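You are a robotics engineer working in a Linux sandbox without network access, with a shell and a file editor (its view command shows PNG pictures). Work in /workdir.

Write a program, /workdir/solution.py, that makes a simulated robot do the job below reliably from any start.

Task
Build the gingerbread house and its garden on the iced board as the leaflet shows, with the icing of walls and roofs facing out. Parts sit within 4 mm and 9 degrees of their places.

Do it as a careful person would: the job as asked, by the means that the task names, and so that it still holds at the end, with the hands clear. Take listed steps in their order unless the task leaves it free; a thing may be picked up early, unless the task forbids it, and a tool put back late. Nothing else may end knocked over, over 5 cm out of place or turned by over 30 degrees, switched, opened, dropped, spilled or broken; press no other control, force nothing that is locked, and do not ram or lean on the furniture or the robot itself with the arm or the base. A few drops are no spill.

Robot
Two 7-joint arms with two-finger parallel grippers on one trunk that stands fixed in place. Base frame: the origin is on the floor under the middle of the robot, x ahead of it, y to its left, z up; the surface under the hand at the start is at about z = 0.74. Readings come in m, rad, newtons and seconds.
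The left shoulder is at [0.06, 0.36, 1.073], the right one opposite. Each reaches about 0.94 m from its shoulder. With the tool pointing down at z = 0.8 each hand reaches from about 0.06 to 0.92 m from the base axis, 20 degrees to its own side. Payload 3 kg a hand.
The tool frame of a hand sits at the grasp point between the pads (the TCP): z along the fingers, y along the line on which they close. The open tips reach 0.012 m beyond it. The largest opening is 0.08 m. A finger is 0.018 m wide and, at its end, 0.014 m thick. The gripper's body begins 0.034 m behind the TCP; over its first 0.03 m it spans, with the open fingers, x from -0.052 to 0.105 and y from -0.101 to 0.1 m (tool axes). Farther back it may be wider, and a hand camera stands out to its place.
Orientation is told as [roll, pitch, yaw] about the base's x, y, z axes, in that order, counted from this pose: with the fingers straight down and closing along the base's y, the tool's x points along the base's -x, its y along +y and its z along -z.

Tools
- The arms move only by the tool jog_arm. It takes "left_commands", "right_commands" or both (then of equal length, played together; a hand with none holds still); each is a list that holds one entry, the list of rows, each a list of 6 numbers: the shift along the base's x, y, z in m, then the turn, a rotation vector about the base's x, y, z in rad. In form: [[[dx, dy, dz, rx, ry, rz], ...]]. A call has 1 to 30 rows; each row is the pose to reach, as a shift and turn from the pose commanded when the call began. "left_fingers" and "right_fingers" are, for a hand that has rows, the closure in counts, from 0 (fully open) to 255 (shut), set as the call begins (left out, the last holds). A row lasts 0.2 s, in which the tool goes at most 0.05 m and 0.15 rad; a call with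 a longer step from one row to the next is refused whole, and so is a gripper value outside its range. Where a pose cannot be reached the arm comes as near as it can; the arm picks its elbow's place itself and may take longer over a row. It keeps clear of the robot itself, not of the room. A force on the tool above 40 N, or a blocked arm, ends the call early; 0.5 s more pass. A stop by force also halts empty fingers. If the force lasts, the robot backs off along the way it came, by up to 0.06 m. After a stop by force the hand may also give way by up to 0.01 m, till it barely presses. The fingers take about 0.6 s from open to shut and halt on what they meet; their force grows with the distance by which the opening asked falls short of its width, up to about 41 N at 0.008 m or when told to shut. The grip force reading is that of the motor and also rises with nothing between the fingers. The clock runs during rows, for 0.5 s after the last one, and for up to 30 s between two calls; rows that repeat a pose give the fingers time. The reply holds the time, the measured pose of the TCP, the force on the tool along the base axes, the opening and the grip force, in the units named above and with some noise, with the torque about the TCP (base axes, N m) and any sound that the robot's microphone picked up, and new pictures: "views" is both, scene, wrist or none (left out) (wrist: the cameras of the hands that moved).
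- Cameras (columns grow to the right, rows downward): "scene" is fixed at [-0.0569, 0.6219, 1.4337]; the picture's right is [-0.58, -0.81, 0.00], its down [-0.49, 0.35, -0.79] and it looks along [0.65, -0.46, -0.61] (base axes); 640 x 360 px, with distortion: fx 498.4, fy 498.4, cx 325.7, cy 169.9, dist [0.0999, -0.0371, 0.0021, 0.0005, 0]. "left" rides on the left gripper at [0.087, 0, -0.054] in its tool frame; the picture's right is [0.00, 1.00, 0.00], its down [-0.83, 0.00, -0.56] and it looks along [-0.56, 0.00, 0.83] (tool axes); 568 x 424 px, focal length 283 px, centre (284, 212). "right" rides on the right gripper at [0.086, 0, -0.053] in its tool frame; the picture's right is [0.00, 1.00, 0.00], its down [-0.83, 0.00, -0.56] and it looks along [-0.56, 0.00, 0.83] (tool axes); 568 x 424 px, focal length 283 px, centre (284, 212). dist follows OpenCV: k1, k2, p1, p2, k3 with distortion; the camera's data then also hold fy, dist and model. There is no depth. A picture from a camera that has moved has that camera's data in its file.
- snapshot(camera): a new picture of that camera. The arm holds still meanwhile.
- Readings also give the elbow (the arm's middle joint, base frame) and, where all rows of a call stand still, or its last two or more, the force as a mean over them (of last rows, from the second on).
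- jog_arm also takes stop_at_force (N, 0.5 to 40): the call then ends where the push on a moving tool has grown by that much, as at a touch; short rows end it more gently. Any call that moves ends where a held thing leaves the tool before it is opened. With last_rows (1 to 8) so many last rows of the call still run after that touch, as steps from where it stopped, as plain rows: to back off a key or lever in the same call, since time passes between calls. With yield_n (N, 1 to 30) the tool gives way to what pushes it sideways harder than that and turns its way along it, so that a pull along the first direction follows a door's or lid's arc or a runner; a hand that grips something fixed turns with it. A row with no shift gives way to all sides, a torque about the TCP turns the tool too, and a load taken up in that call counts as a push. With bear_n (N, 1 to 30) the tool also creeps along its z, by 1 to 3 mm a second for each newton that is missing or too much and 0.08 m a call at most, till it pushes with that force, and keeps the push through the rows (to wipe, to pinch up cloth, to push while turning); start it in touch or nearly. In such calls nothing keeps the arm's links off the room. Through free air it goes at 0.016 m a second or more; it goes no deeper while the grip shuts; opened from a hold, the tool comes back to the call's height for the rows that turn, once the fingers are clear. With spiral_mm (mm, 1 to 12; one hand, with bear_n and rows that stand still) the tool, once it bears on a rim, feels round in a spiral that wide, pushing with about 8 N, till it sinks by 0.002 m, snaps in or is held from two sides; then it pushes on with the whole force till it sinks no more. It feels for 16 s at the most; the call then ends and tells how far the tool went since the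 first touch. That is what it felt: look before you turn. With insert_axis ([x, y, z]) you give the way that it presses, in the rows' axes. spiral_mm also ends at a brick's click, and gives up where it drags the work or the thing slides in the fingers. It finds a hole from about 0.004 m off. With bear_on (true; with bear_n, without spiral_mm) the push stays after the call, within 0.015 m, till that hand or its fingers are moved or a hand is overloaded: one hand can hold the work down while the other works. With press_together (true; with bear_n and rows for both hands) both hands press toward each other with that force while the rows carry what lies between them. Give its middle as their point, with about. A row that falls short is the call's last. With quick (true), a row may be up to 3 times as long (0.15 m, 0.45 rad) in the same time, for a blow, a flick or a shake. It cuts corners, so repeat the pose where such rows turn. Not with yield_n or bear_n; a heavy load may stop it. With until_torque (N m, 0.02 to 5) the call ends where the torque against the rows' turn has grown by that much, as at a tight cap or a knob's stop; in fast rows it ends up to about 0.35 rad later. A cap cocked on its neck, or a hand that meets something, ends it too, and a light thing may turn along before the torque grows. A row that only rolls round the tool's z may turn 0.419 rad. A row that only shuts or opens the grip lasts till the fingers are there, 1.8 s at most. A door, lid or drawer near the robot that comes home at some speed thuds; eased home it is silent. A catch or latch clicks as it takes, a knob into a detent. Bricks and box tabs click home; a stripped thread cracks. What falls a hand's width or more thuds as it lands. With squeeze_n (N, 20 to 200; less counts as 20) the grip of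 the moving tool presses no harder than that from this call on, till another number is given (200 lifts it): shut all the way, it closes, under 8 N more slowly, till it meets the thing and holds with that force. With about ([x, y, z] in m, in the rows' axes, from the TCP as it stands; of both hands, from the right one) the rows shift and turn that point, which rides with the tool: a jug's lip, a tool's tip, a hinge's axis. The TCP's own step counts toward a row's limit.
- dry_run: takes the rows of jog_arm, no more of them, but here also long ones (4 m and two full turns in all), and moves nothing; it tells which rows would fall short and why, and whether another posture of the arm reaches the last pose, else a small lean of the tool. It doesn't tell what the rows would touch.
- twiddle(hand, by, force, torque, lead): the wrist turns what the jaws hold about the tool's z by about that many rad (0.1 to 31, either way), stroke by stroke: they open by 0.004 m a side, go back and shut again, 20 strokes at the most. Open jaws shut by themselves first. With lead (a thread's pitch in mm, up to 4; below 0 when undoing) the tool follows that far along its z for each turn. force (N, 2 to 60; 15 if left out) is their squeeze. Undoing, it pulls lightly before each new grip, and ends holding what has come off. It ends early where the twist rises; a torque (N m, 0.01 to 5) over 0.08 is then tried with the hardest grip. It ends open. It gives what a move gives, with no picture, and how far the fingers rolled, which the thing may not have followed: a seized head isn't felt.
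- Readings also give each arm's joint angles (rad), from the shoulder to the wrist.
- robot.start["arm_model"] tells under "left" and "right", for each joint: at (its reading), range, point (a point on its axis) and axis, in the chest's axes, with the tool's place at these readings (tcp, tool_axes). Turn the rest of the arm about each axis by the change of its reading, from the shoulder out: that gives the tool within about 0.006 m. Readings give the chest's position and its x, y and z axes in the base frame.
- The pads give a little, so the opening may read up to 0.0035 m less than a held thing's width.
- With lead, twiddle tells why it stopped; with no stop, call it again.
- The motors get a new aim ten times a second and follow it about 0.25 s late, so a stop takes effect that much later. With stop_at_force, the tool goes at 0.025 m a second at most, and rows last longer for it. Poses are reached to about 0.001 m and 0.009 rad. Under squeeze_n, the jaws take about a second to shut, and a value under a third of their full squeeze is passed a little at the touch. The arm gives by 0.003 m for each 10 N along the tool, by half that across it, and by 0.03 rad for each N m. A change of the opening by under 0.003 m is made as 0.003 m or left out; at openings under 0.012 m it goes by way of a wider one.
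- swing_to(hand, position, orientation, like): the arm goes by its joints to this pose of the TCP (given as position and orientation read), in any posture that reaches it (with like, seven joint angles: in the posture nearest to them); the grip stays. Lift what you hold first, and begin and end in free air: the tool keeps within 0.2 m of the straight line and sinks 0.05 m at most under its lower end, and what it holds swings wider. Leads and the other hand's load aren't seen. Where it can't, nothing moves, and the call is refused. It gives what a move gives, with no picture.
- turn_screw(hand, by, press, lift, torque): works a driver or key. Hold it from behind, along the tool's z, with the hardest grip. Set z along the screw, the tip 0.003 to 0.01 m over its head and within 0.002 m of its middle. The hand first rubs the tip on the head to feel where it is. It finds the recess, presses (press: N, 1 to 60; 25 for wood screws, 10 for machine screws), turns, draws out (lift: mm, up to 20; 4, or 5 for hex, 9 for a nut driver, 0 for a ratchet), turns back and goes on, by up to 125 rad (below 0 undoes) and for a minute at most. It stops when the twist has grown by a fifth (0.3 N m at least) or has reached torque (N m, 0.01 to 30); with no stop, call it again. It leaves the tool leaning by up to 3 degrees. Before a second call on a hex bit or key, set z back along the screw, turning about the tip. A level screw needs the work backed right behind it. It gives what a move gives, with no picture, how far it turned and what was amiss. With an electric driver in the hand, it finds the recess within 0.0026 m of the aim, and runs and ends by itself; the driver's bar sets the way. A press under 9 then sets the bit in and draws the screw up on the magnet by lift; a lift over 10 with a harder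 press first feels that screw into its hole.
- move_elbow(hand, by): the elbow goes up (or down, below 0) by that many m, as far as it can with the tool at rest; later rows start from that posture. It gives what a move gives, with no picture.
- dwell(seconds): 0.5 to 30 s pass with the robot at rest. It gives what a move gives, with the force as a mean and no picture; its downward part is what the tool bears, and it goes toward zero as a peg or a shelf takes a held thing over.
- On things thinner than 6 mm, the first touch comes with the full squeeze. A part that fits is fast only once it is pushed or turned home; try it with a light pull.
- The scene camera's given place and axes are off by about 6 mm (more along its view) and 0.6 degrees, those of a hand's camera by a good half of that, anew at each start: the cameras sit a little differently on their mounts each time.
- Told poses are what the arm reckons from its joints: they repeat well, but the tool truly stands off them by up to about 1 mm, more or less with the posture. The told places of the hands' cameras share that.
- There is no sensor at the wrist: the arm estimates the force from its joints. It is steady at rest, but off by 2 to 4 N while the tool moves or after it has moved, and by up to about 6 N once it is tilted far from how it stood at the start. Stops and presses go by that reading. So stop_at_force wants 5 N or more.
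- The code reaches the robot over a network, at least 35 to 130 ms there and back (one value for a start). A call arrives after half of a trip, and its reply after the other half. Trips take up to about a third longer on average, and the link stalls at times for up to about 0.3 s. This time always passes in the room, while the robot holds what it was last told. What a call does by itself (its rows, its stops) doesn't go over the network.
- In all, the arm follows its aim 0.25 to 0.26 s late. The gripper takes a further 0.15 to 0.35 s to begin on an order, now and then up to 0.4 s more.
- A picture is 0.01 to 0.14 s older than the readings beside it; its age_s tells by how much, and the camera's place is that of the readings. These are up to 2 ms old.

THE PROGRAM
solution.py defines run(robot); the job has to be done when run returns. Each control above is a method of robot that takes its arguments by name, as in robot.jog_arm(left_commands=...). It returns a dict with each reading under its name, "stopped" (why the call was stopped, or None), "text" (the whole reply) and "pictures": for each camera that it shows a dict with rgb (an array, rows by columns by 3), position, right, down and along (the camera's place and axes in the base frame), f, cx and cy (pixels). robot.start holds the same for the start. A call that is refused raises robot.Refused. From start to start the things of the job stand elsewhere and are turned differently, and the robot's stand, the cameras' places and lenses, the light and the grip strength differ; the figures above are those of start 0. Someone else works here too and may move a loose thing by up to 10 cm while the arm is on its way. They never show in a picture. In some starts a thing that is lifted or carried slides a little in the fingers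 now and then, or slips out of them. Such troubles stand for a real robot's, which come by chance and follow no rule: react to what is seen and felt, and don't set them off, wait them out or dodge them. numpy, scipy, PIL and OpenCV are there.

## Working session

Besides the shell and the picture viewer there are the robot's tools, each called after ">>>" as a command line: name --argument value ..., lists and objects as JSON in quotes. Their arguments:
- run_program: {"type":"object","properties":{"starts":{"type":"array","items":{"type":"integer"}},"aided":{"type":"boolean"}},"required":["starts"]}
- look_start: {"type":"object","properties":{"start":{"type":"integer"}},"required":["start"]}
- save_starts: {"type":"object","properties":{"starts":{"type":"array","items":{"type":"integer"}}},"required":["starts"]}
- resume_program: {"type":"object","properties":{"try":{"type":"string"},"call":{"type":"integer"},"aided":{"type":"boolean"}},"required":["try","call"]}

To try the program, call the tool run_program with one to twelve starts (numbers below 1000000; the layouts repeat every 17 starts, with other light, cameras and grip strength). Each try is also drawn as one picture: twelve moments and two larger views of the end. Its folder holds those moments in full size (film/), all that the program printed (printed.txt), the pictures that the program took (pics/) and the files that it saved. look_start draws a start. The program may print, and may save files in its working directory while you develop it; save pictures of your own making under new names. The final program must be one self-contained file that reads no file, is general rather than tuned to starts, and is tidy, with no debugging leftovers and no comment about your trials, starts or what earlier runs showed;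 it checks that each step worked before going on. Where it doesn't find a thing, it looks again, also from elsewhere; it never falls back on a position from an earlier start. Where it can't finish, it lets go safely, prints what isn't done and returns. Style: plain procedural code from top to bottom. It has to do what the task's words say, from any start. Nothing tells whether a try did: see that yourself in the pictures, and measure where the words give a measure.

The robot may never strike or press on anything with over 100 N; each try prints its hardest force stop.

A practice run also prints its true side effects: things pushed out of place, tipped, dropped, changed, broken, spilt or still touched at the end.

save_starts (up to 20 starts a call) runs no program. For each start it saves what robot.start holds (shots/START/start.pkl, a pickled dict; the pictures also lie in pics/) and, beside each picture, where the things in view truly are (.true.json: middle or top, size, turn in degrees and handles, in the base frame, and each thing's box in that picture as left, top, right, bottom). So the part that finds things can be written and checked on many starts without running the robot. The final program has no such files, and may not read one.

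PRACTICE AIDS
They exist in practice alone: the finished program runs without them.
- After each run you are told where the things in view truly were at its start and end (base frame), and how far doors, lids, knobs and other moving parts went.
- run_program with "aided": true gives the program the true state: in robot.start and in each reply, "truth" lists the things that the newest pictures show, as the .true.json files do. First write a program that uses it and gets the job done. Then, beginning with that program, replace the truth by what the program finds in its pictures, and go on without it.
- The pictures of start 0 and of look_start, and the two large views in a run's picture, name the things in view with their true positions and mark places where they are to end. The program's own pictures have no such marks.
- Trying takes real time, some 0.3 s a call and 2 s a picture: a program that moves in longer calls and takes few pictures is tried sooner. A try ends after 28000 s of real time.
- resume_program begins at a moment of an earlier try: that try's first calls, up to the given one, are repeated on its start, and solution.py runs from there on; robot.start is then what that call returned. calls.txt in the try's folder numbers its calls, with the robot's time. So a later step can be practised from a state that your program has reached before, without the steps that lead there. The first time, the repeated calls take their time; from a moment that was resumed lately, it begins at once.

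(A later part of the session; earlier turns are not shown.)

```bash
cd /workdir && cat src/b_kit.py src/h_corner.py src/z_main.py
```

```text
# ---------------------------------------------------------------------------------------------------
# The kit. A plate's frame lies in the middle of its lower edge: x along it, z up, the icing toward -y.
# The board's frame lies in the middle of its iced top: x toward the house, y toward the tall fir.
# ---------------------------------------------------------------------------------------------------

BOARD_HEIGHT = 22 * MM
SLOT_DEPTH = 8 * MM
HOUSE_X = 40
ABOUT_FACE = turn(z=np.pi)
ICING_UP = turn(x=-90 * DEG)
DOOR_SLOT = shift(-27.1 * MM, 5 * MM) @ turn(z=35 * DEG)


def board_shape():
    def ring(points):
        return [(x, -y) for x, y in points]

    rounded = [(sx * (98 + 12 * np.cos(a)), sy * (133 + 12 * np.sin(a)))
               for sx, sy in ((1, 1), (-1, 1), (-1, -1), (1, -1))
               for a in np.linspace(0, np.pi / 2, 5)[::sx * sy]]
    door = carry(DOOR_SLOT, np.array([(x, y, 0) for x, y in rectangle(-13.5, 13.5, -4, 4)]) * MM)[:, :2] / MM
    holes = [ring(door)]
    for s in (1, -1):
        holes += [ring(rectangle(HOUSE_X - 59, HOUSE_X + 59, s * 29, s * 37)),
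                  ring(rectangle(HOUSE_X - 4, HOUSE_X + 4, s * 92, s * 124)),
                  ring(rectangle(-94, -86, s * 55, s * 131)),
                  polygon(10.6, 8, -58, s * 30), polygon(10.6, 8, -92, s * 30)]
    return make_shape([prism([rounded] + holes, -8, 0, "white", LYING), block(-116, 116, -151, 151, -22, -8)], 2 * MM)


def across(*points):
    """Pinches from the left edge to the right edge at these points (x, z) of the right edge."""
    return [((-x, 0, z), (x, 0, z)) for x, z in points]


def both_sides(*pinches):
    """Pinches in a plate's plane, each from a point (x, z) to another, and their mirror images."""
    return list({((s * x0, 0, z0), (s * x1, 0, z1)) for x0, z0, x1, z1 in pinches for s in (1, -1)})


def plate(half, pinches, colour="brown", holes=(), twins=()):
    """A plate. Pinches are pairs of points on its rim for the fingers, and twins are poses that serve as well."""
    return make_shape([prism([mirrored(half)] + list(holes), -3, 3, colour)], colour=colour, plate=True,
                      pinches=sorted(pinches), twins=[np.eye(4), *twins], rests=[ICING_UP, ICING_UP @ ABOUT_FACE])


def arch(radius, z):
    return [(radius * np.sin(a), z + radius * np.cos(a)) for a in np.linspace(0, np.pi / 2, 5)]


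def notch(x, z, depth):
    """An 8 mm notch at x in an edge at height z, with its bevelled mouth, walked toward +x."""
    mouth = z + 1.5 * np.sign(depth)
    return [(x - 5.5, z), (x - 4, mouth), (x - 4, z + depth), (x + 4, z + depth), (x + 4, mouth), (x + 5.5, z)]


def gable(foot, holes=(), pinches=()):
    upper = [(47, 0), (47, 41.5), (63.5, 57.8), (59.2, 62.1), (57.2, 61.8), (50.2, 57.3), (4.5, 103), (4, 101),
             (4, 93), (0, 93)]
    return plate(foot + notch(33, 0, 33.5) + upper, both_sides((45.5, -1.5, 59.2, 62.1), *pinches), holes=holes)


def fir_tip(tiers, top, cut):
    return plate([(0, cut)] + notch(0, 0, cut)[3:] + [(15, 0)] + tiers + [top, (0, top[1])],
                 across(*tiers[1::2]), "green", twins=[ABOUT_FACE])


def fir_foot(tiers, prong, cut):
    raised = [(x, z + 8) for x, z in tiers]
    return plate([(0, 0), (15, 0)] + raised + [prong] + notch(0, prong[1], cut - prong[1])[:2:-1] + [(0, cut)],
                 across((15, 8), *raised[1::2]), "green", twins=[ABOUT_FACE])


def gumdrop(colour):
    ring = [polygon(8.6, 20)]
    return make_shape([prism(ring, 0, 18, colour, LYING), prism(ring, 18, 24.4, colour, LYING, 0.63)],
                      colour=colour, plate=False, pinches=across((8.6, 8), (8.6, 14), (8.6, 18)),
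                      twins=[turn(z=angle * DEG) for angle in range(0, 360, 18)], rests=[np.eye(4)])


def roof():
    knob = [((11 * np.cos(a), -11, 31 + 11 * np.sin(a)), (-11 * np.cos(a), -11, 31 - 11 * np.sin(a)))
            for a in np.arange(0, 180, 30) * DEG]
    return make_shape([block(-62.5, 62.5, -3, 3, 0, 62, "brown"), prism([polygon(11, 20, 0, 31)], -17, -3, "white")],
                      colour="brown", plate=False, pinches=knob + both_sides((0, 0, 0, 62), (25, 0, 25, 62)),
                      twins=[np.eye(4), shift(z=62 * MM) @ turn(y=np.pi)], rests=[ICING_UP])


def chimney():
    """The chimney is soft: a full squeeze would dent it. No pinch brings the cap's rim onto a pad's rear edge."""
    body = prism([mirrored([(0, 9)] + notch(0, 0, 9)[3:] + [(13, 0), (13, 36), (0, 36)])], -11, 11, "brown")
    pinches = across((13, 10), (13, 19), (13.7, 36.5))
    pinches += [((0, -y, z), (0, y, z)) for y, z in ((11, 19), (11.7, 36.5))] + [((0, 0, 0), (0, 0, 39.7))]
    return make_shape([body, block(-13.7, 13.7, -11.7, 11.7, 36, 39.7, "white")], colour="brown", plate=False,
                      pinches=pinches, twins=[np.eye(4), ABOUT_FACE], rests=[np.eye(4)], soft=True)


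def rack_shape(x0, x1):
    rails = [block(x0, x1, -10, -4, 0, 12, "brown"), block(x0, x1, 4, 10, 0, 12, "brown")]
    return make_shape(rails + [block(x0, x1, -4, 4, 0, 4, "brown")], 2 * MM)


TALL_TIERS = [(15, 14.5), (29, 14.5), (16, 38.5), (24, 38.5), (13, 62.5), (18.5, 62.5)]
SHORT_TIERS = [(15, 10.5), (25, 10.5), (14, 28), (20.7, 28), (11.5, 44.5), (16, 44.5)]
BOARD = board_shape()
LEAFLET = make_shape([block(-210, 210, 0, 3, 0, 297, "any")], 3 * MM)
LEAFLET_LEAN = turn(z=-90 * DEG) @ turn(x=-30 * DEG)
LEAFLET_BOUND = shift(0.13, 0, -BOARD_HEIGHT) @ LEAFLET_LEAN    # the leaflet stands no nearer to the board than this
UNSEEN_HEIGHT = 0.11                                            # nothing else on the table is taller than this
SHAPES = {
    "side wall": plate([(0, 0), (58, 0), (58, 74)] + notch(43, 74, -33.5)[::-1] + [(0, 74)],
                       both_sides((0, 0, 0, 74), (14, 0, 14, 74), (28, 0, 28, 74), (52, 0, 52, 74)),
                       holes=[rectangle(8, 26, 32, 52.5), rectangle(-26, -8, 32, 52.5)]),
    "door gable": gable(arch(13, 30) + [(13, 0)], pinches=[(13, 18, 47, 18), (13, 8, 47, 8)]),
    "window gable": gable([(0, 0)], [polygon(10.3, 12, 0, 60)]),
    "door": plate([(0, 0), (12.5, 0)] + arch(12.5, 37.2)[::-1],
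                  across((12.5, 10), (12.5, 20), (12.5, 32)) + both_sides((0, 0, 0, 49.7)), "red", twins=[ABOUT_FACE]),
    "roof": roof(),
    "ridge": plate([(0, 0)] + notch(43, 0, 8) + [(60, 0), (60, 38), (14.5, 38), (12.5, 33), (0, 33)],
                   both_sides((0, 0, 0, 33), (25, 0, 25, 38), (52, 0, 52, 38)), twins=[ABOUT_FACE]),
    "chimney": chimney(),
    "tall fir foot": fir_foot(TALL_TIERS, (8.5, 87), 43.5),
    "short fir foot": fir_foot(SHORT_TIERS, (8.5, 65), 33),
    "tall fir tip": fir_tip(TALL_TIERS, (2, 92), 37),
    "short fir tip": fir_tip(SHORT_TIERS, (2, 66), 26),
    "red gumdrop": gumdrop("red"),
    "yellow gumdrop": gumdrop("yellow"),
    "fence": plate([(0, 0), (37, 0), (37, 33), (30, 40), (23, 33), (23, 24), (17, 24), (17, 33), (10, 40), (3, 33),
                    (3, 24), (0, 24)], both_sides((10, 0, 10, 40), (30, 0, 30, 40)) + across((37, 12), (37, 24)),
                   twins=[ABOUT_FACE]),
}


def step(name, kind, place, heading, rise, rests_on=(), lean=0, covers=()):
    """A step of the leaflet: a part's place on the board, and from how high it has to come straight down."""
    pose = shift(*np.array(place) * MM) @ turn(z=heading * DEG) @ turn(x=lean * DEG)
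    return dict(name=name, kind=kind, pose=pose, rise=rise * MM, rests_on=rests_on, needs={*rests_on, *covers})


WALLS, GABLES = ("left wall", "right wall"), ("front gable", "rear gable")
STEPS = [
    step("left wall", "side wall", (HOUSE_X, 33, -8), 180, 8),
    step("right wall", "side wall", (HOUSE_X, -33, -8), 0, 8),
    step("rear gable", "window gable", (HOUSE_X + 43, 0, 0), 90, 66, WALLS),
    step("front gable", "door gable", (HOUSE_X - 43, 0, 0), -90, 66, WALLS),
    step("door", "door", (-27.1, 5, -8), 35, 8),
    step("left roof", "roof", (HOUSE_X, 52, 59.3), 180, 8, GABLES, -45),
    step("right roof", "roof", (HOUSE_X, -52, 59.3), 0, 8, GABLES, -45),
    step("ridge", "ridge", (HOUSE_X, 0, 84.2), 0, 22, GABLES),
    step("chimney", "chimney", (HOUSE_X, 0, 108.3), 90, 15, ("ridge",), covers=("left roof", "right roof")),
    step("tall fir foot", "tall fir foot", (HOUSE_X, 108, -8), -90, 8),
    step("short fir foot", "short fir foot", (HOUSE_X, -108, -8), -90, 8),
    step("tall fir tip", "tall fir tip", (HOUSE_X, 108, 0), 0, 79, ("tall fir foot",)),
    step("short fir tip", "short fir tip", (HOUSE_X, -108, 0), 0, 57, ("short fir foot",)),
    step("left red gumdrop", "red gumdrop", (-58, 30, -8), 0, 8),
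    step("right red gumdrop", "red gumdrop", (-58, -30, -8), 0, 8),
    step("left yellow gumdrop", "yellow gumdrop", (-92, 30, -8), 0, 8),
    step("right yellow gumdrop", "yellow gumdrop", (-92, -30, -8), 0, 8),
    step("left fence", "fence", (-90, 93, -8), -90, 8),
    step("right fence", "fence", (-90, -93, -8), -90, 8),
]
# ---------------------------------------------------------------------------------------------------
# Getting at a part that lies in a corner, or leans on something
# ---------------------------------------------------------------------------------------------------

def leaning_tools(job, count, lean):
    """Random rotations of the tool, with the fingers down but for a lean of about that much."""
    tools = np.tile(np.eye(4), (count, 1, 1))
    leans = Rotation.from_rotvec(job.random.normal(0, lean, (count, 3)) * (1, 1, 0))
    headings = Rotation.from_euler("z", job.random.uniform(0, 2 * np.pi, (count, 1)))
    tools[:, :3, :3] = (leans * headings).as_matrix() @ FINGERS_DOWN
    return tools


def rough_grip(job, part, points, tool):
    """The grip of the tool once it is centred on the part's points and clear of the floor, if that would hold."""
    for count in range(3):
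        local = carry(inverse(tool), points)
        inset = pad_inset(local)
        if np.sum(inset > 2 * MM) < 4:
            return None
        low, high = local[inset > 0, 1].min(), local[inset > 0, 1].max()
        tool = tool @ shift(y=(low + high) / 2)
        tips = carry(tool, box_corners(hand_boxes(high - low + SPARE)[[0, 3]]))
        lack = (floor_height(job, tips) + 1.5 * MM - tips[:, 2]).max()
        if lack <= 0 or count == 2:
            break
        tool = shifted(tool, (lack + 0.1 * MM) * UP)
    width, grip = high - low, inverse(part["pose"]) @ tool
    slope = max(reach[inset > -2 * MM].max() - reach[inset > 2 * MM].max() for reach in (local[:, 1], -local[:, 1]))
    one, other = [local[(inset > 0) & (np.abs(local[:, 1] - end) < 0.7 * MM), ::2] for end in (low, high)]
    slant = np.linalg.norm(one[:, None] - other, axis=2).min() / max(width, MM)
    if 5 * MM < width < 74 * MM and slope < 2.3 * MM and slant < 0.45 and only_pads_touch(part["shape"], grip, width):
        lever = np.linalg.norm(carry(inverse(grip), part["shape"]["middle"])[::2])
        shallow = max(one[:, 1].min(), other[:, 1].min(), 4 * MM) - 4 * MM
        return SimpleNamespace(grip=grip, width=width, cost=3 * slant + 400 * slope + 25 * lever + 250 * shallow)
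    return None


def rough_plan(job, part):
    """A plan that gets the part up somehow, to lay it down in the open, or None."""
    points = carry(part["pose"], np.vstack([part["shape"]["edges"][::2, :3], part["shape"]["skin"]]))
    around, holds = surroundings(job, [part]), []
    stops = [make_stop(part["pose"], 10 * MM, spare, cost) for spare, cost in ((SPARE, 0), (6 * MM, 1))]
    for _ in range(5):
        tools = leaning_tools(job, 6000, 0.35)
        tools[:, :3, 3] = job.random.choice(points, len(tools)) - tools[:, :3, 2] * job.random.uniform(0, 7 * MM, (len(tools), 1))
        grips = [grip for grip in (rough_grip(job, part, points, tool) for tool in tools) if grip]
        holds += all_holds(job, grips, stops, around)
        if len(holds) > 20:
            break
    if not holds:
        return None
    return SimpleNamespace(first=SimpleNamespace(rough=True, **vars(min(holds, key=lambda hold: hold.cost))), last=None)


def laying_poses(job, hand):
    """Poses of the tool in which its load is just over a free spot of the table, the best for it to lie in first."""
    shape, around = job.held[hand]["shape"], surroundings(job, other_than=hand)
    boxes, tools = hand_boxes(job.width[hand] + SPARE), leaning_tools(job, 4000, 0.5)
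    tools = shifted(tools, table_spots(job, len(tools)) - (tools @ job.in_hand[hand] @ shift(*shape["middle"]))[:, :3, 3])
    load, lowest = lowest_corner(shape, tools @ job.in_hand[hand]), placed_points(tools, box_corners(boxes))[..., 2].min(1)
    fall = np.maximum(load - lowest + 2 * MM, 0)
    tools[:, 2, 3] += job.table + fall - load
    poses = tools @ job.in_hand[hand]
    tilt = np.arccos(np.clip(np.max([poses[:, 2, :3] @ rest[2, :3] for rest in shape["rests"]], 0), -1, 1))
    joints, strain = solve_joints(job.arms[hand], tools)
    cost = 2 * tilt + 150 * fall + strain + np.linalg.norm(tools[:, :2, 3] - job.aim[hand][:2, 3], axis=1)
    balls = link_balls(job.arms[hand], joints)
    free = [(cost[k] + 3 * crowding(around, poses[k], shape), k) for k in np.argsort(cost)[:400] if np.isfinite(cost[k])
            and all(boxes_clearance(without_floor(around), tools[k] @ shift(z=-back), boxes) > 8 * MM for back in (0, STAND_OFF))
            and links_clearance(around, balls[k]) > 10 * MM]
    return [tools[k] for _, k in sorted(free)[:12]]


def pushing_ways(job, part, around):
    """The free ways by which the part can slide. Those after which it is easiest to take come first."""
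    shape, ways = part["shape"], []
    skin = carry(part["pose"], shape["skin"][::2])
    loose = KDTree(np.vstack([carry(thing["pose"], thing["shape"]["skin"])
                              for thing in [job.leaflet] + resting_parts(job) if thing is not part]))
    for way in [length * turn(z=angle * DEG)[:3, 0] for length in (0.035, 0.06) for angle in range(0, 360, 30)]:
        moved = dict(part, pose=shifted(part["pose"], way))
        ahead, out = middle_of(moved)[:2] - job.board["pose"][:2, 3]
        gaps = [loose.query(skin + share * way)[0].min() for share in np.linspace(0, 1.1, 12)]
        blocked = np.diff([intrusion(job, shape, each["pose"], [part]) for each in (part, moved)])[0] > 0.01
        if ahead > -0.15 and abs(out) < 0.5 and min(gaps) > min(gaps[0] - MM, 3 * MM) and not blocked:
            ways.append((len(all_holds(job, grips_of(shape), source_stops(job, moved), around)) + gaps[-1], way))
    return [way for _, way in sorted(ways, key=lambda pair: -pair[0])]


def fingers_behind(job, part, way, opening):
    """Poses of the tool with one finger's tip low down behind the part."""
    tools, middle, forth = leaning_tools(job, 3000, 0.27), middle_of(part), unit(way)
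    skin, floor = carry(part["pose"], part["shape"]["skin"]), floor_height(job, middle)
    tip, other = [placed_points(tools, box_corners(box[None])) for box in hand_boxes(opening)[[0, 3]]]
    both = np.concatenate([tip, other], 1)
    front = tip if opening else both
    places = middle - front.mean(1)
    places += np.outer((skin @ forth).min() - 5 * MM - places @ forth - (front @ forth).max(1), forth)
    places[:, 2] = floor + 2.5 * MM - both[..., 2].min(1)
    return shifted(tools, places)[tip[..., 2].min(1) - both[..., 2].min(1) < min(0.15 * np.ptp(skin[:, 2]), 5 * MM)]


def pushing_plan(job, part):
    """How a finger can slide a part out of a corner in which it cannot be taken, or None."""
    around, whole = [near(surroundings(job, without), middle_of(part), 0.4) for without in ([part], [])]
    back = shift(z=-STAND_OFF)
    hand = min(HANDS, key=lambda each: np.linalg.norm(job.arms[each]["points"][0] - middle_of(part)))
    for way, opening in product(pushing_ways(job, part, around), (0, FULL_OPENING)):
        starts, stroke = fingers_behind(job, part, way, opening), way + 5 * MM * unit(way)
        joints, cost = solve_joints(job.arms[hand], starts)
        for moved in (starts @ back, shifted(starts, stroke), shifted(starts, stroke) @ back):
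            cost += solve_joints(job.arms[hand], moved, joints)[1]
        balls = link_balls(job.arms[hand], joints)
        for k in np.argsort(cost)[:np.isfinite(cost).sum()]:
            tests = [(whole, starts[k] @ shift(z=-share * STAND_OFF)) for share in (0, 0.5, 1)]
            tests += [(around, shifted(starts[k], share * stroke) @ last) for share in (0.5, 1) for last in (np.eye(4), back)]
            if (all(boxes_clearance(zone, tool, hand_boxes(opening), 5 * MM) > 0.5 * MM for zone, tool in tests)
                    and links_clearance(around, balls[k]) > 10 * MM):
                return SimpleNamespace(hand=hand, opening=opening, start=starts[k], stroke=stroke)
    return None
# ---------------------------------------------------------------------------------------------------
# The job
# ---------------------------------------------------------------------------------------------------

LEGS = 16                         # how many moves are spent on one step at the most


class Stuck(Trouble):
    """No move toward a step was found."""


def new_job(robot):
    """All that the program knows, at the start."""
    def each_hand(make):
        return {hand: make(hand) for hand in HANDS}

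    start = robot.start
    job = SimpleNamespace(robot=robot, reading=start, random=np.random.default_rng(1), table=0.74,
                          board=None, leaflet=None, fixtures=[], overview=[], doubts=[], watching=None,
                          parts=[dict(kind=step["kind"], shape=SHAPES[step["kind"]], pose=None) for step in STEPS],
                          held=dict.fromkeys(HANDS), in_hand={}, width={}, sag={},
                          setbacks=each_hand(lambda hand: []), arms=each_hand(lambda hand: read_arm(start, hand)),
                          mount=dict.fromkeys(HANDS, np.eye(4)), offset=dict.fromkeys(HANDS, np.zeros(3)),
                          bias=dict.fromkeys(HANDS, np.zeros(3)), balance=dict.fromkeys(HANDS, (1, 1, 1)))
    job.aim = each_hand(lambda hand: tool_pose(job, hand))
    job.lens = each_hand(lambda hand: inverse(job.aim[hand]) @ make_view(start["pictures"][hand])["told"])
    return job


def goal_on_supports(job, step):
    """The step's goal, shifted toward where the parts that it rests on truly stand."""
    goal = job.board["pose"] @ step["pose"]
    mouth = goal[:3, 3] + step["rise"] * UP / 2
    offsets = [np.zeros(3)]
    for support in [each for each in STEPS if each["name"] in step["rests_on"]]:
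        part = part_in_place(job, support)
        meant = nearest_twin(part["shape"], part["pose"], job.board["pose"] @ support["pose"])
        offsets += [carry(part["pose"] @ inverse(meant), mouth) - mouth] * 2
    return shifted(goal, np.mean(offsets, 0) * (1, 1, 0))


def done_steps(job):
    """The parts that are in place on all that they need, by the names of their steps."""
    done = {}
    for step in STEPS:
        part = part_in_place(job, step)
        if part and step["needs"] <= set(done):
            done[step["name"]] = part
    return done


def ready_steps(job):
    """The steps that are not done, but could be."""
    done = set(done_steps(job))
    return [step for step in STEPS if step["name"] not in done and step["needs"] <= done]


def is_stray(job, part):
    """Whether a spare part lies on the board, but not next to a place that is ready for it."""
    return floor_height(job, middle_of(part)) > job.table and not any(
        misfit(part["shape"], part["pose"], job.board["pose"] @ step["pose"])[0] < 8 * MM
        for step in ready_steps(job) if step["kind"] == part["kind"])


def spare_parts(job):
    return [part for part in resting_parts(job) if not among(part, done_steps(job).values())]


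def next_move(job, step):
    """The part to move for this step, and its stops. What lies astray on the board is cleared off first."""
    goal, spare = goal_on_supports(job, step), spare_parts(job)
    held = [part for part in job.held.values() if part]
    strays = sorted((part for part in spare if is_stray(job, part)), key=lambda part: -middle_of(part)[2])
    fitting = sorted((part for part in spare if part["kind"] == step["kind"]),
                     key=lambda part: np.linalg.norm(middle_of(part) - goal[:3, 3]))
    if not held + strays + fitting:
        raise Stuck(f"no {step['kind']} was found")
    part = (held + strays + fitting)[0]
    if part["kind"] == step["kind"] and all(stray is part for stray in strays):
        return part, goal_stops(part["shape"], goal, step["rise"])
    return part, waiting_stops(job, part, surroundings(job, [part]))


def look_after(job, part, lost):
    """Looks over the place where the part was last, once the hands are empty."""
    place = np.r_[middle_of(part)[:2], floor_height(job, middle_of(part)) + 0.02]
    if lost:
        part["pose"] = None
    find_parts(job, [place])


def make_room(job, part, stops):
    """Where no way leads to the stops: sets a neighbour aside, or brings the part out to a better place."""
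    other, plan = clearing_plan(job, part, stops, spare_parts(job))
    if plan:
        return carry_out(job, other, plan)
    if all_holds(job, grips_of(part["shape"]), stops, surroundings(job, [part])):
        plan = find_plan(job, part, other_stops(job, part))
        if plan:
            return carry_out(job, part, plan)
        plan = rough_plan(job, part)
        if plan:
            return carry_out(job, part, plan) and look_after(job, part, True)
        plan = pushing_plan(job, part)
        if plan:
            push(job, part, plan)
            return look_after(job, part, True)
    look_after(job, part, False)
    raise Stuck(f"no way was found to move the {part['kind']}")


def carry_out(job, part, plan):
    """Moves the part by the plan, and gives whether that went well. If something may have moved, it looks again."""
    try:
        move_part(job, part, plan)
    except Trouble as trouble:
        print(trouble)
        if not (isinstance(trouble, Blocked) or any(job.held.values())):
            look_after(job, part, isinstance(trouble, Dropped))
        return False
    return True


def work_on(job, step):
    """One move toward the step."""
    holding = any(job.held.values())
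    if missing_parts(job) and not holding:
        find_parts(job, [job.board["pose"][:3, 3]])
    part, stops = next_move(job, step)
    plan = find_plan(job, part, stops) or holding and find_plan(job, part, other_stops(job, part))
    if plan:
        carry_out(job, part, plan)
    elif holding:
        empty_hands(job)
        look_after(job, part, True)
    else:
        make_room(job, part, stops)


def empty_hands(job):
    for hand in HANDS:
        if job.held[hand]:
            set_down(job, hand)


def clear_hands(job):
    for hand in HANDS + HANDS[:1]:
        park(job, hand)


def build(job):
    """Works through the leaflet's steps in their order, and goes back to any that has come undone."""
    legs = dict.fromkeys([step["name"] for step in STEPS], 0)
    looked_over = False
    while True:
        steps = [step for step in ready_steps(job) if legs[step["name"]] < LEGS]
        try:
            if job.doubts:
                find_parts(job, [job.doubts.pop(0)])
            elif steps:
                legs[steps[0]["name"]] += 1
                looked_over = False
                work_on(job, steps[0])
            elif looked_over:
                return
            else:
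                looked_over = True
                looks = (-80, 35), (-25, 35), (10, 70)
                glance_over(job, look_around(job, job.board["pose"][:3, 3] + 0.03 * UP, looks, 0.26), 0.4)
        except Trouble as trouble:
            print(trouble)
            if isinstance(trouble, Stuck):
                legs[steps[0]["name"]] += 4


def run(robot):
    job = new_job(robot)
    for stages in ((survey, build), (empty_hands,), (clear_hands,)):
        try:
            for stage in stages:
                stage(job)
        except Trouble as trouble:
            print(trouble)
    undone = [step["name"] for step in STEPS if not (job.board and step["name"] in done_steps(job))]
    print("Not done: " + ", ".join(undone) if undone else "The house and its garden are built.")
```

```bash
cd /workdir && cat src/j_work.py; cat t31.py t34.py t43.py ks.py
```

```text
# ---------------------------------------------------------------------------------------------------
# Taking, passing and placing a part
# ---------------------------------------------------------------------------------------------------

ABOVE_MOUTH = 3 * MM              # where a part stops for a last look before it goes in
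ABOVE_SEAT = 0.6 * MM             # where it is let go: a part that is pressed down springs over
STIFFNESS = 13.5 / MM             # newtons by which a part is squeezed thinner, unless it is held by its faces
FEEL = np.array([(0, 0), (0, 1), (0, -1), (1, 0), (-1, 0), (0, 0), (1, 1), (-1, -1), (1, -1), (-1, 1),
                 (0, 2), (0, -2), (2, 0), (-2, 0)]) * 0.9 * MM


def watch(job, hold, shape, also=None):
    """Aims the free hand's camera at the hold's stop, from another side than the camera of the hand that works there."""
    hand, stop = OTHER[hold.hand], hold.stop
    tool = stop.pose @ hold.grip
    keep_off = [gather(job.table, room_taken(job, each, shape)) for each in (hold, also) if each]
    target = carry(stop.pose, shape["middle"]) + stop.up * stop.rise / 2
    cameras = cameras_around(target, np.array([0.19, 0.24, 0.3, 0.38]))
    own = unit(target - (tool @ job.lens[hold.hand])[:3, 3])
    cost = 1.5 * (cameras.along @ own) ** 2 + 1.5 * np.abs(np.log(cameras.distance / 0.19)) + 0.1 * np.abs(cameras.roll)
    cost += np.abs(cameras.dip - 35 * DEG) + shape["plate"] * (1 - np.abs(cameras.along @ stop.pose[:3, 1]))
    points = carry(shifted(stop.pose, stop.up * (stop.rise + ABOVE_MOUTH)), shape["skin"][::7])
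    points = np.vstack([points, points - stop.up * stop.rise])
    blockers = [(thing["shape"]["faces"], thing["pose"]) for thing in parts_near(job, target, 0.2)]
    blockers.append(([face for box in hand_boxes(hold.width) for face in box_faces(box)], shifted(tool, stop.up * stop.rise)))
    job.watching = aim_camera(job, hand, cameras, cost, points, blockers, keep_off) and (hand, job.aim[hand], stop.pose)
    if not (job.watching or park(job, hand)):
        raise Blocked(f"the {hand} hand cannot make way")


def is_watching(job, hold):
    return (job.watching and job.watching[0] == OTHER[hold.hand] and gap_between(job.watching[2], hold.stop.pose)[0] < 0.01
            and gap_between(job.watching[1], job.aim[job.watching[0]])[0] < 0.01)


def fit_held(job, hand, views):
    """Fits the part that the hand holds. It may have slid and turned between the pads."""
    part, shape = job.held[hand], job.held[hand]["shape"]
    if job.width[hand] > 7 * MM:
        squeezed = min(job.reading[hand + "_grasp_force"], SQUEEZE) / STIFFNESS
        shape = squashed(shape, inverse(job.in_hand[hand]), 1 - squeezed / job.width[hand])
    tool = shifted(tool_pose(job, hand), job.sag[hand])
    play = 1 if job.width[hand] < 7 * MM else 3
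    spread = np.array([4 * MM, play * 0.3 * MM, 4 * MM, play * 0.005, 0.07, play * 0.005])
    fit = tracked_fit(job, shape, tool @ job.in_hand[hand], [in_scene(job, view, [part]) for view in views], spread, tool, 20)
    if is_doubtful(fit):
        raise Trouble(f"the {part['kind']} is not seen well in the {hand} hand")
    part["pose"], job.in_hand[hand] = fit.pose, inverse(tool) @ fit.pose


def both_views(job, hand):
    return [on_board(job, take_view(job, each)) for each in (hand, OTHER[hand])]


def measure_held(job, hand):
    """Sees with both cameras where the held part is against the board."""
    views = both_views(job, hand)
    job.sag[hand] = views[0]["sag"]
    fit_held(job, hand, views)


def grip_gently(job, hand, width):
    """Closes the fingers to a little under a soft part's width, or under what is left of it. Gives whether they hold it."""
    for under in (2 * MM, 4 * MM):
        if set_opening(job, hand, width - under) > width - under + 0.7 * MM and job.reading[hand + "_grasp_force"] > 2:
            return job.reading[hand + "_opening"] < width + 2.5 * MM
        set_opening(job, hand, width + 4 * MM)
    return False


def close_on(job, part, hold, tool):
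    """Comes in along the fingers, with care, and shuts them on the part."""
    hand = hold.hand
    stopped = follow(job, hand, [tool @ shift(z=-35 * MM), tool @ shift(z=-15 * MM)], 5 * MM, stop_at_force=TOUCH)
    stopped = stopped or follow(job, hand, [tool], 2 * MM, stop_at_force=TOUCH)
    if stopped and gap_between(job.aim[hand], tool)[0] < 4 * MM:
        stopped = follow(job, hand, [job.aim[hand] @ shift(z=-0.7 * MM)], 2 * MM)
    if not stopped:
        low, high = (0, FULL_OPENING) if hasattr(hold, "rough") else hold.width + np.array([-7.5, 2.5]) * MM
        low = max(low, 2.5 * MM)
        if grip_gently(job, hand, hold.width) if "soft" in part["shape"] else low < set_opening(job, hand, 0) < high:
            short = (inverse(tool_pose(job, hand)) @ tool)[:3, 3] * (1, 0, 1)
            job.held[hand], job.width[hand], job.sag[hand] = part, hold.width, np.zeros(3)
            job.in_hand[hand] = shifted(inverse(hold.grip), short)
            return
        stopped = f"the fingers shut to {job.reading[hand + '_opening'] / MM:.0f} mm"
        set_opening(job, hand, hold.width + SPARE)
    follow(job, hand, [tool @ shift(z=-STAND_OFF)], 10 * MM)
    raise Trouble(f"the {hand} hand did not get hold of the {part['kind']}: {stopped}")


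def approach(job, hold, pose):
    """Takes the hand to where it waits before it grips the part at this pose, with the fingers just wide enough."""
    spare = hold.stop.spare if hasattr(hold, "stop") else SPARE
    travel(job, hold.hand, pose @ hold.grip @ shift(z=-STAND_OFF), min(hold.width + spare, FULL_OPENING))


def seen_change(job, part, hand):
    """How the resting part truly lies against its known pose, as the hand sees it from close by.

    If the view speaks against that pose, it is trouble. But not for a second time, when a look all round has found
    the part there again."""
    shape, views = part["shape"], [in_scene(job, take_view(job, hand), [part])]
    spread = np.array([2 * MM, 2 * MM, 0.5 * MM, 0.015, 0.015, 0.03])
    fit = tracked_fit(job, shape, part["pose"], views, spread, shift(*middle_of(part)), 6)
    if is_doubtful(fit) or misfit(shape, fit.pose, part["pose"])[0] > 5 * MM:
        if np.linalg.norm(part.get("doubted", 0) - middle_of(part)) < 2 * MM:
            return np.eye(4)
        part["doubted"] = middle_of(part)
        raise Trouble(f"the {part['kind']} is not seen where it was")
    change = fit.pose @ inverse(part["pose"])
    return shift(*carry(change, middle_of(part)) - middle_of(part)) if is_round(shape) else change


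def take(job, part, hold):
    """Looks at the resting part, grips it and lifts it."""
    hand, stop = hold.hand, hold.stop
    change = seen_change(job, part, hand)
    part["pose"] = change @ part["pose"]
    close_on(job, part, hold, change @ stop.pose @ hold.grip)
    stopped = follow(job, hand, [shifted(job.aim[hand], stop.lift)], 5 * MM, stop_at_force=2 * TOUCH)
    if stopped:
        let_go(job, hand)
        raise Trouble(f"the {part['kind']} is stuck: {stopped}")


def let_go(job, hand, spare=RELEASE):
    """Opens the fingers a little, and draws them back."""
    job.held[hand] = None
    set_opening(job, hand, job.width[hand] + spare)
    follow(job, hand, [job.aim[hand] @ shift(z=-STAND_OFF)], 8 * MM)


def set_down(job, hand):
    """Lowers the held part onto a free spot of the table, however it hangs in the fingers, and lets go."""
    if not job.held[OTHER[hand]]:
        park(job, OTHER[hand])
    any(try_travel(job, hand, shifted(tool, HOVER * UP)) for tool in laying_poses(job, hand))
    part, tips = job.held[hand], carry(job.aim[hand], box_corners(hand_boxes(job.width[hand] + SPARE)))
    height = min(lowest_corner(part["shape"], part["pose"][None])[0], tips[:, 2].min() - 1 * MM) - job.table
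    follow(job, hand, [shifted(job.aim[hand], (1 * MM - height) * UP)], 2 * MM, stop_at_force=TOUCH)
    let_go(job, hand, SPARE)


def hand_over(job, part, giver, taker, meeting):
    """Passes the part from the giving hand to the taker's hold."""
    park(job, taker.hand)
    travel(job, giver, meeting @ inverse(job.in_hand[giver]))
    approach(job, taker, meeting)
    job.sag[giver] = np.zeros(3)
    fit_held(job, giver, [take_view(job, hand) for hand in (giver, taker.hand)])
    if not hands_fit_together(SimpleNamespace(grip=inverse(job.in_hand[giver]), width=job.width[giver]), taker):
        raise Trouble(f"the {part['kind']} has slid in the {giver} hand")
    close_on(job, part, taker, part["pose"] @ taker.grip)
    let_go(job, giver, SPARE)
    park(job, giver)


def bring_to(job, hand, pose):
    """The tool's pose that brings the held part to this pose. The hand first turns, if that is worth it."""
    part = job.held[hand]
    pose = nearest_twin(part["shape"], part["pose"], pose)
    if gap_between(pose, part["pose"])[1] * part["shape"]["radius"] > 0.4 * MM:
        turned = frame(pose[:3, :3], part["pose"][:3, 3] + 1 * MM * UP) @ inverse(job.in_hand[hand])
        follow(job, hand, [turned], 5 * MM)
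    return frame(job.aim[hand][:3, :3], tool_pose(job, hand)[:3, 3] + pose[:3, 3] - part["pose"][:3, 3])


def put(job, part, hold):
    """Carries the part to the hold's stop, sets it in by sight and touch, and lets go."""
    hand, stop, shape = hold.hand, hold.stop, part["shape"]
    travel(job, hand, shifted(stop.pose, stop.lift) @ inverse(job.in_hand[hand]))
    if not is_watching(job, hold):
        watch(job, hold, shape)
    measure_held(job, hand)
    around, drop = surroundings(job, [part]), stop.up * (stop.rise + ABOVE_MOUTH)
    for feel in FEEL @ turn(z=-heading_of(stop.pose))[:2, :3]:
        if stop_clearance(around, stop.pose @ inverse(job.in_hand[hand]), hold.width, stop) < -1 * MM:
            raise Trouble(f"the {part['kind']} has slid too far in the {hand} hand")
        mouth = shifted(stop.pose, drop + feel)
        for _ in range(3):
            follow(job, hand, [bring_to(job, hand, mouth)], 4 * MM, stop_at_force=TOUCH)
            measure_held(job, hand)
            if corner_gap(shape, part["pose"], mouth) < 2 * MM:
                break
        above = bring_to(job, hand, mouth)
        if follow(job, hand, [above, shifted(above, ABOVE_SEAT * stop.up - drop)], 2 * MM, stop_at_force=TOUCH):
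            follow(job, hand, [shifted(job.aim[hand], ABOVE_SEAT * UP)], 2 * MM)
        measure_held(job, hand)
        if corner_gap(shape, part["pose"], stop.pose) < 3.5 * MM:
            let_go(job, hand)
            return
        follow(job, hand, [shifted(above, 2 * MM * stop.up)], 5 * MM, stop_at_force=2 * TOUCH)
    job.doubts.append(stop.pose[:3, 3])
    raise Trouble(f"the {part['kind']} does not go in")


def corner_gap(shape, pose, goal):
    """The farthest that any corner of the part is from where it should be."""
    corners = [carry(each, shape["corners"]) for each in (pose, nearest_twin(shape, pose, goal))]
    return np.linalg.norm(corners[0] - corners[1], axis=1).max()


def check_placed(job, part, hand):
    """Sees how the part that was just let go has come to rest, and whether its neighbours have stayed."""
    views = both_views(job, hand)
    fit = tracked_fit(job, part["shape"], part["pose"], [in_scene(job, view, [part]) for view in views],
                      np.repeat([2 * MM, 0.04], 3), shift(*middle_of(part)), 8)
    if is_doubtful(fit):
        raise Trouble(f"the {part['kind']} has not stayed where it was let go")
    part["pose"] = settled(job, part["shape"], fit.pose)
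    glance_over(job, views)


def move_part(job, part, plan):
    """Makes one leg of the part's way. Holds and viewpoints that led to trouble are noted as setbacks."""
    hand = plan.first.hand
    try:
        if not job.held[hand]:
            for each in HANDS:
                if is_twisted(job, each):
                    park(job, each)
            approach(job, plan.first, plan.first.stop.pose)
            if plan.last:
                watch(job, plan.last, part["shape"], plan.first)
            elif not park(job, OTHER[hand]):
                raise Blocked(f"the {OTHER[hand]} hand cannot make way")
            take(job, part, plan.first)
        if plan.last:
            put(job, part, plan.last)
            check_placed(job, part, hand)
        elif hasattr(plan.first, "rough"):
            set_down(job, hand)
        else:
            hand_over(job, part, hand, plan.taker, plan.meeting)
    except Trouble:
        job.setbacks[hand] += [hold.stop.pose @ hold.grip for hold in (plan.first, plan.last) if hasattr(hold, "stop")]
        job.setbacks[OTHER[hand]].append(job.aim[OTHER[hand]])
        job.watching = None
        raise


def push(job, part, plan):
    """Slides the part along the table with a finger."""
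    hand = plan.hand
    park(job, OTHER[hand])
    travel(job, hand, plan.start @ shift(z=-STAND_OFF), plan.opening)
    follow(job, hand, [plan.start, shifted(plan.start, plan.stroke)], 3 * MM, stop_at_force=TOUCH)
    follow(job, hand, [shifted(job.aim[hand], -0.1 * plan.stroke) @ shift(z=-STAND_OFF)], 8 * MM)
    part["pose"] = shifted(part["pose"], plan.stroke)
from dev import *
import sys
for a in sys.argv[1:]:
    run,n=a.split(':');job,vs,d=load(run,f'{int(n):04d}_plan');part=job.parts[d['part']];stops=fixstops(d['stops'])
    for it in range(4):
        t=time.time();P=find_plan(job,part,stops);mover=part
        if P is None: mover,P=clearing_plan(job,part,stops,spare_parts(job))
        print(a,mover and mover['kind'],P and (desc(P.first),P.last and desc(P.last),P.last and P.last.stop.pose[:3,3]),round(time.time()-t))
        if P is None or mover is part or not P.last: break
        mover['pose']=P.last.stop.pose
from dev import *
import sys
for n in sys.argv[2].split(','):
    job,vs,d=load(sys.argv[1],f'{int(n):04d}_plan');part=job.parts[d['part']];stops=fixstops(d['stops'])
    around=surroundings(job,[part]);grips=grips_of(part['shape'])
    print(n,part['pose'][:3,3],'up',part['pose'][:3,2],'n',part['pose'][:3,1],len(grips))
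    S=first_holds(job,part,around);E=all_holds(job,grips,stops,around);print(len(S),len(E),len(waiting_stops(job,part,around)))
    for h in varied(S,8): print('  S',desc(h),h.grip[:3,2].round(2))
    for h in varied(E,8): print('  E',desc(h),h.grip[:3,2].round(2))
    print(sum(hands_fit_together(a,b) for a in varied(S,40) for b in varied(E,60) if a.hand!=b.hand))
from dev import *
import sys
job,vs,d=load(sys.argv[1],f'{int(sys.argv[2]):04d}_plan');part=job.parts[d['part']];stops=fixstops(d['stops'])
around=surroundings(job,[part]);grips=grips_of(part['shape'])
S=varied(first_holds(job,part,around),25);EA=all_holds(job,grips,stops,around);E=varied(EA,40)
for h in EA: print(desc(h))
for s in waiting_stops(job,part,around)[::2]:
    p=carrying(job,S,[s],around);src=source_stops(job,dict(part,pose=s.pose))
    print(s.pose[:3,3],p and desc(p.last),[(a:=carrying(job,EE,src,around,n)) and desc(a.last) for EE,n in((E,.002),(EA,.0006))])
for f in job.fixtures[2:]: print(tw(f['pose']),f['shape']['box'][:,0])
# kinematic drop test: python ks.py first last [kinds]
exec(open('/workdir/dev.py').read())
import sys,os,traceback
V=int(os.environ.get('V',0))
BASES=['014_start0','014_start9','014_start14','014_start22','014_start36','018_start104','019_start122','019_start126','019_start124','019_start134']+os.environ.get('B','').split()
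class Fake:
    Refused=KeyError
    def __init__(s,job): s.job=job;s.cmd=dict(job.aim);s.w=dict.fromkeys(HANDS,0);s.r=dict(job.reading,stopped=None);s.t=0
    def setp(s,h,T,J):
        s.r[h+'_position']=T[:3,3]-s.job.bias[h];s.r[h+'_orientation']=Rotation.from_matrix(T[:3,:3]@FINGERS_DOWN).as_euler('xyz');s.r[h+'_joint angles']=J
    def jog_arm(s,**k):
        h='left' if 'left_commands' in k else 'right';c=s.cmd[h];J=np.array(s.r[h+'_joint angles']);rows=np.array(k[h+'_commands'][0]);s.t+=.2*len(rows)+.7
        for r in rows[np.unique(np.linspace(len(rows)-1,0,max(1,int(np.linalg.norm(rows[-1]*(30,30,30,4,4,4))))).astype(int))]:
            T=frame((turn(*r[3:])@c)[:3,:3],c[:3,3]+r[:3]);J2,cost=solve_joints(s.job.arms[h],T[None],J[None],'ranges')
            if not np.isfinite(cost[0]): break
            J=J2[0];s.cmd[h]=T;s.setp(h,T,J)
        if h+'_fingers' in k: s.r[h+'_opening']=max(.08*(1-k[h+'_fingers']/255),s.w[h]);s.r[h+'_grasp_force']=5
        return dict(s.r)
    def dry_run(s,**k): return dict(text='')
    def swing_to(s,hand,like,**k): s.r[hand+'_joint angles']=like;return dict(s.r)
def take_view(job,hand): job.robot.t+=1;return {}
def in_scene(job,v,w=()): return v
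def on_board(job,v): return dict(sag=np.zeros(3))
def tracked_fit(job,shape,pose,*a): return SimpleNamespace(pose=pose,sureness=1,evidence=100,colour=1)
def glance_over(*a): pass
def look_after(job,part,lost):
    if lost:
        T=part['pose'];rests=RESTS[1:3] if part['shape']['plate'] or part['kind']=='roof' else RESTS
        part['pose']=settled(job,part['shape'],settle(job,part,middle_of(part)[:2],job.random,T[:3,:3]))
def find_parts(job,p): pass
EV=[]
def wrap(name,before=None,after=None):
    f=globals()[name]
    def g(*a,**k):
        if before: before(*a,**k)
        r=f(*a,**k)
        if after: after(r,*a,**k)
        return r
    globals()[name]=g
wrap('close_on',lambda job,part,hold,tool:job.robot.w.__setitem__(hold.hand,hold.width))
wrap('let_go',lambda job,hand,*a:job.robot.w.__setitem__(hand,0))
def _m(job,part,P):
    EV.append(('' if part is PART[0] else part['kind']+':')+P.first.hand[0]+f'{P.first.width*1e3:.0f}'+('>put' if P.last and floor_height(job,P.last.stop.pose[:3,3])>job.table else '>rest' if P.last else '>rough' if hasattr(P.first,'rough') else '>meet')+(f"(g{min(h.gap for h in(P.first,P.last) if hasattr(h,'gap'))*1e3:.0f})" if hasattr(P.first,'gap') else ''))
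    if V: print(desc(P.first) if hasattr(P.first,'stop') else '',P.last and desc(P.last))
wrap('move_part',_m)
wrap('push',lambda *a:EV.append('push'));wrap('set_down',lambda *a:EV.append('setdown'))
_p=print
def print(*a,**k): EV.append('!'+str(a[0])[:40]) if a and isinstance(a[0],Trouble) else _p(*a,**k)
PART=[None]
def settle(job,part,xy,rng,R0=None):
    sh=part['shape'];P=np.vstack([carry(t['pose'],t['shape']['skin']) for t in standing_things(job) if t is not part]);H=np.full((400,400),job.table,np.float32)
    ij=np.rint((P[:,:2]-xy)/.002+200).astype(int);ok=((ij>=0)&(ij<400)).all(1);np.maximum.at(H,tuple(ij[ok].T),P[ok,2]);H=cv2.dilate(H,np.ones((2,2),np.uint8))
    S=sh['skin'][::3]-sh['middle'];R=(turn(z=rng.uniform(0,6.28))@RESTS[rng.choice([1,2] if sh['plate'] or part['kind']=='roof' else 6)])[:3,:3];R=R if R0 is None else R0;xy0=xy;xy=xy.copy()
    def z(R,xy):
        p=S@R.T;ij=np.clip(np.rint((p[:,:2]+xy-xy0)/.002+200).astype(int),0,399);return (H[tuple(ij.T)]-p[:,2]).max()
    b=z(R,xy)
    for sc in np.geomspace(.3,.005,500):
        R2=turn(*rng.normal(0,sc,2),0)[:3,:3]@R;xy2=xy+rng.normal(0,sc*.004,2);c=z(R2,xy2)
        if c<b-2e-5: R,b,xy=R2,c,xy2
    return frame(R,np.r_[xy,b])@shift(*-sh['middle'])
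def setup(seed,kinds=None):
    rng=np.random.default_rng(seed);base=BASES[rng.integers(len(BASES))]
    job,_,d=load(base,os.path.basename(sorted(glob.glob(f'runs/{base}/d*_plan.pkl'))[0])[1:-4]);job.setbacks={h:[] for h in HANDS}
    n=rng.choice([i for i,s in enumerate(STEPS) if not kinds or any(k in s['kind'] for k in kinds)])
    for i,st in enumerate(STEPS):
        goal=job.board['pose']@st['pose']
        part=min([p for p in job.parts if p['kind']==st['kind'] and 'done' not in p],key=lambda p:np.linalg.norm((p['pose']-goal)[:3,3]-(0,np.sign(st['pose'][1,3]),0)))
        if i==n: break
        part['pose']=goal;part['done']=1
    if not os.environ.get('NODROP'):
        xy=part['pose'][:2,3]+rng.uniform(0,1)*(goal-part['pose'])[:2,3]+rng.normal(0,.03,2);part['pose']=settled(job,part['shape'],settle(job,part,xy,rng))
    job.robot=Fake(job);PART[0]=part
    return job,part,st,base
if __name__=='__main__':
  seeds=range(int(sys.argv[1]),int(sys.argv[2])) if sys.argv[1].isdigit() else map(int,sys.argv[2].split(','))
  for seed in seeds:
    job,part,st,base=setup(seed,sys.argv[3].split(',') if len(sys.argv)>3 else None);EV.clear();t=time.time();m=carry(inverse(job.board['pose']),middle_of(part))*1e3
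    tilt=np.degrees(np.arccos(min(1,np.abs(part['pose'][2,:3]).max())))
    for leg in range(8):
        if st['name'] in done_steps(job): break
        try: work_on(job,st)
        except Stuck as e: EV.append('STUCK');break
        except Trouble as e: EV.append('!'+str(e)[:40])
        except Exception: _p(traceback.format_exc());break
    _p(seed,base[9:],'OK  ' if st['name'] in done_steps(job) else 'FAIL',st['name'],m.round().astype(int),f't{tilt:.0f}',*EV,f'{time.time()-t:.0f}s',flush=True)
```

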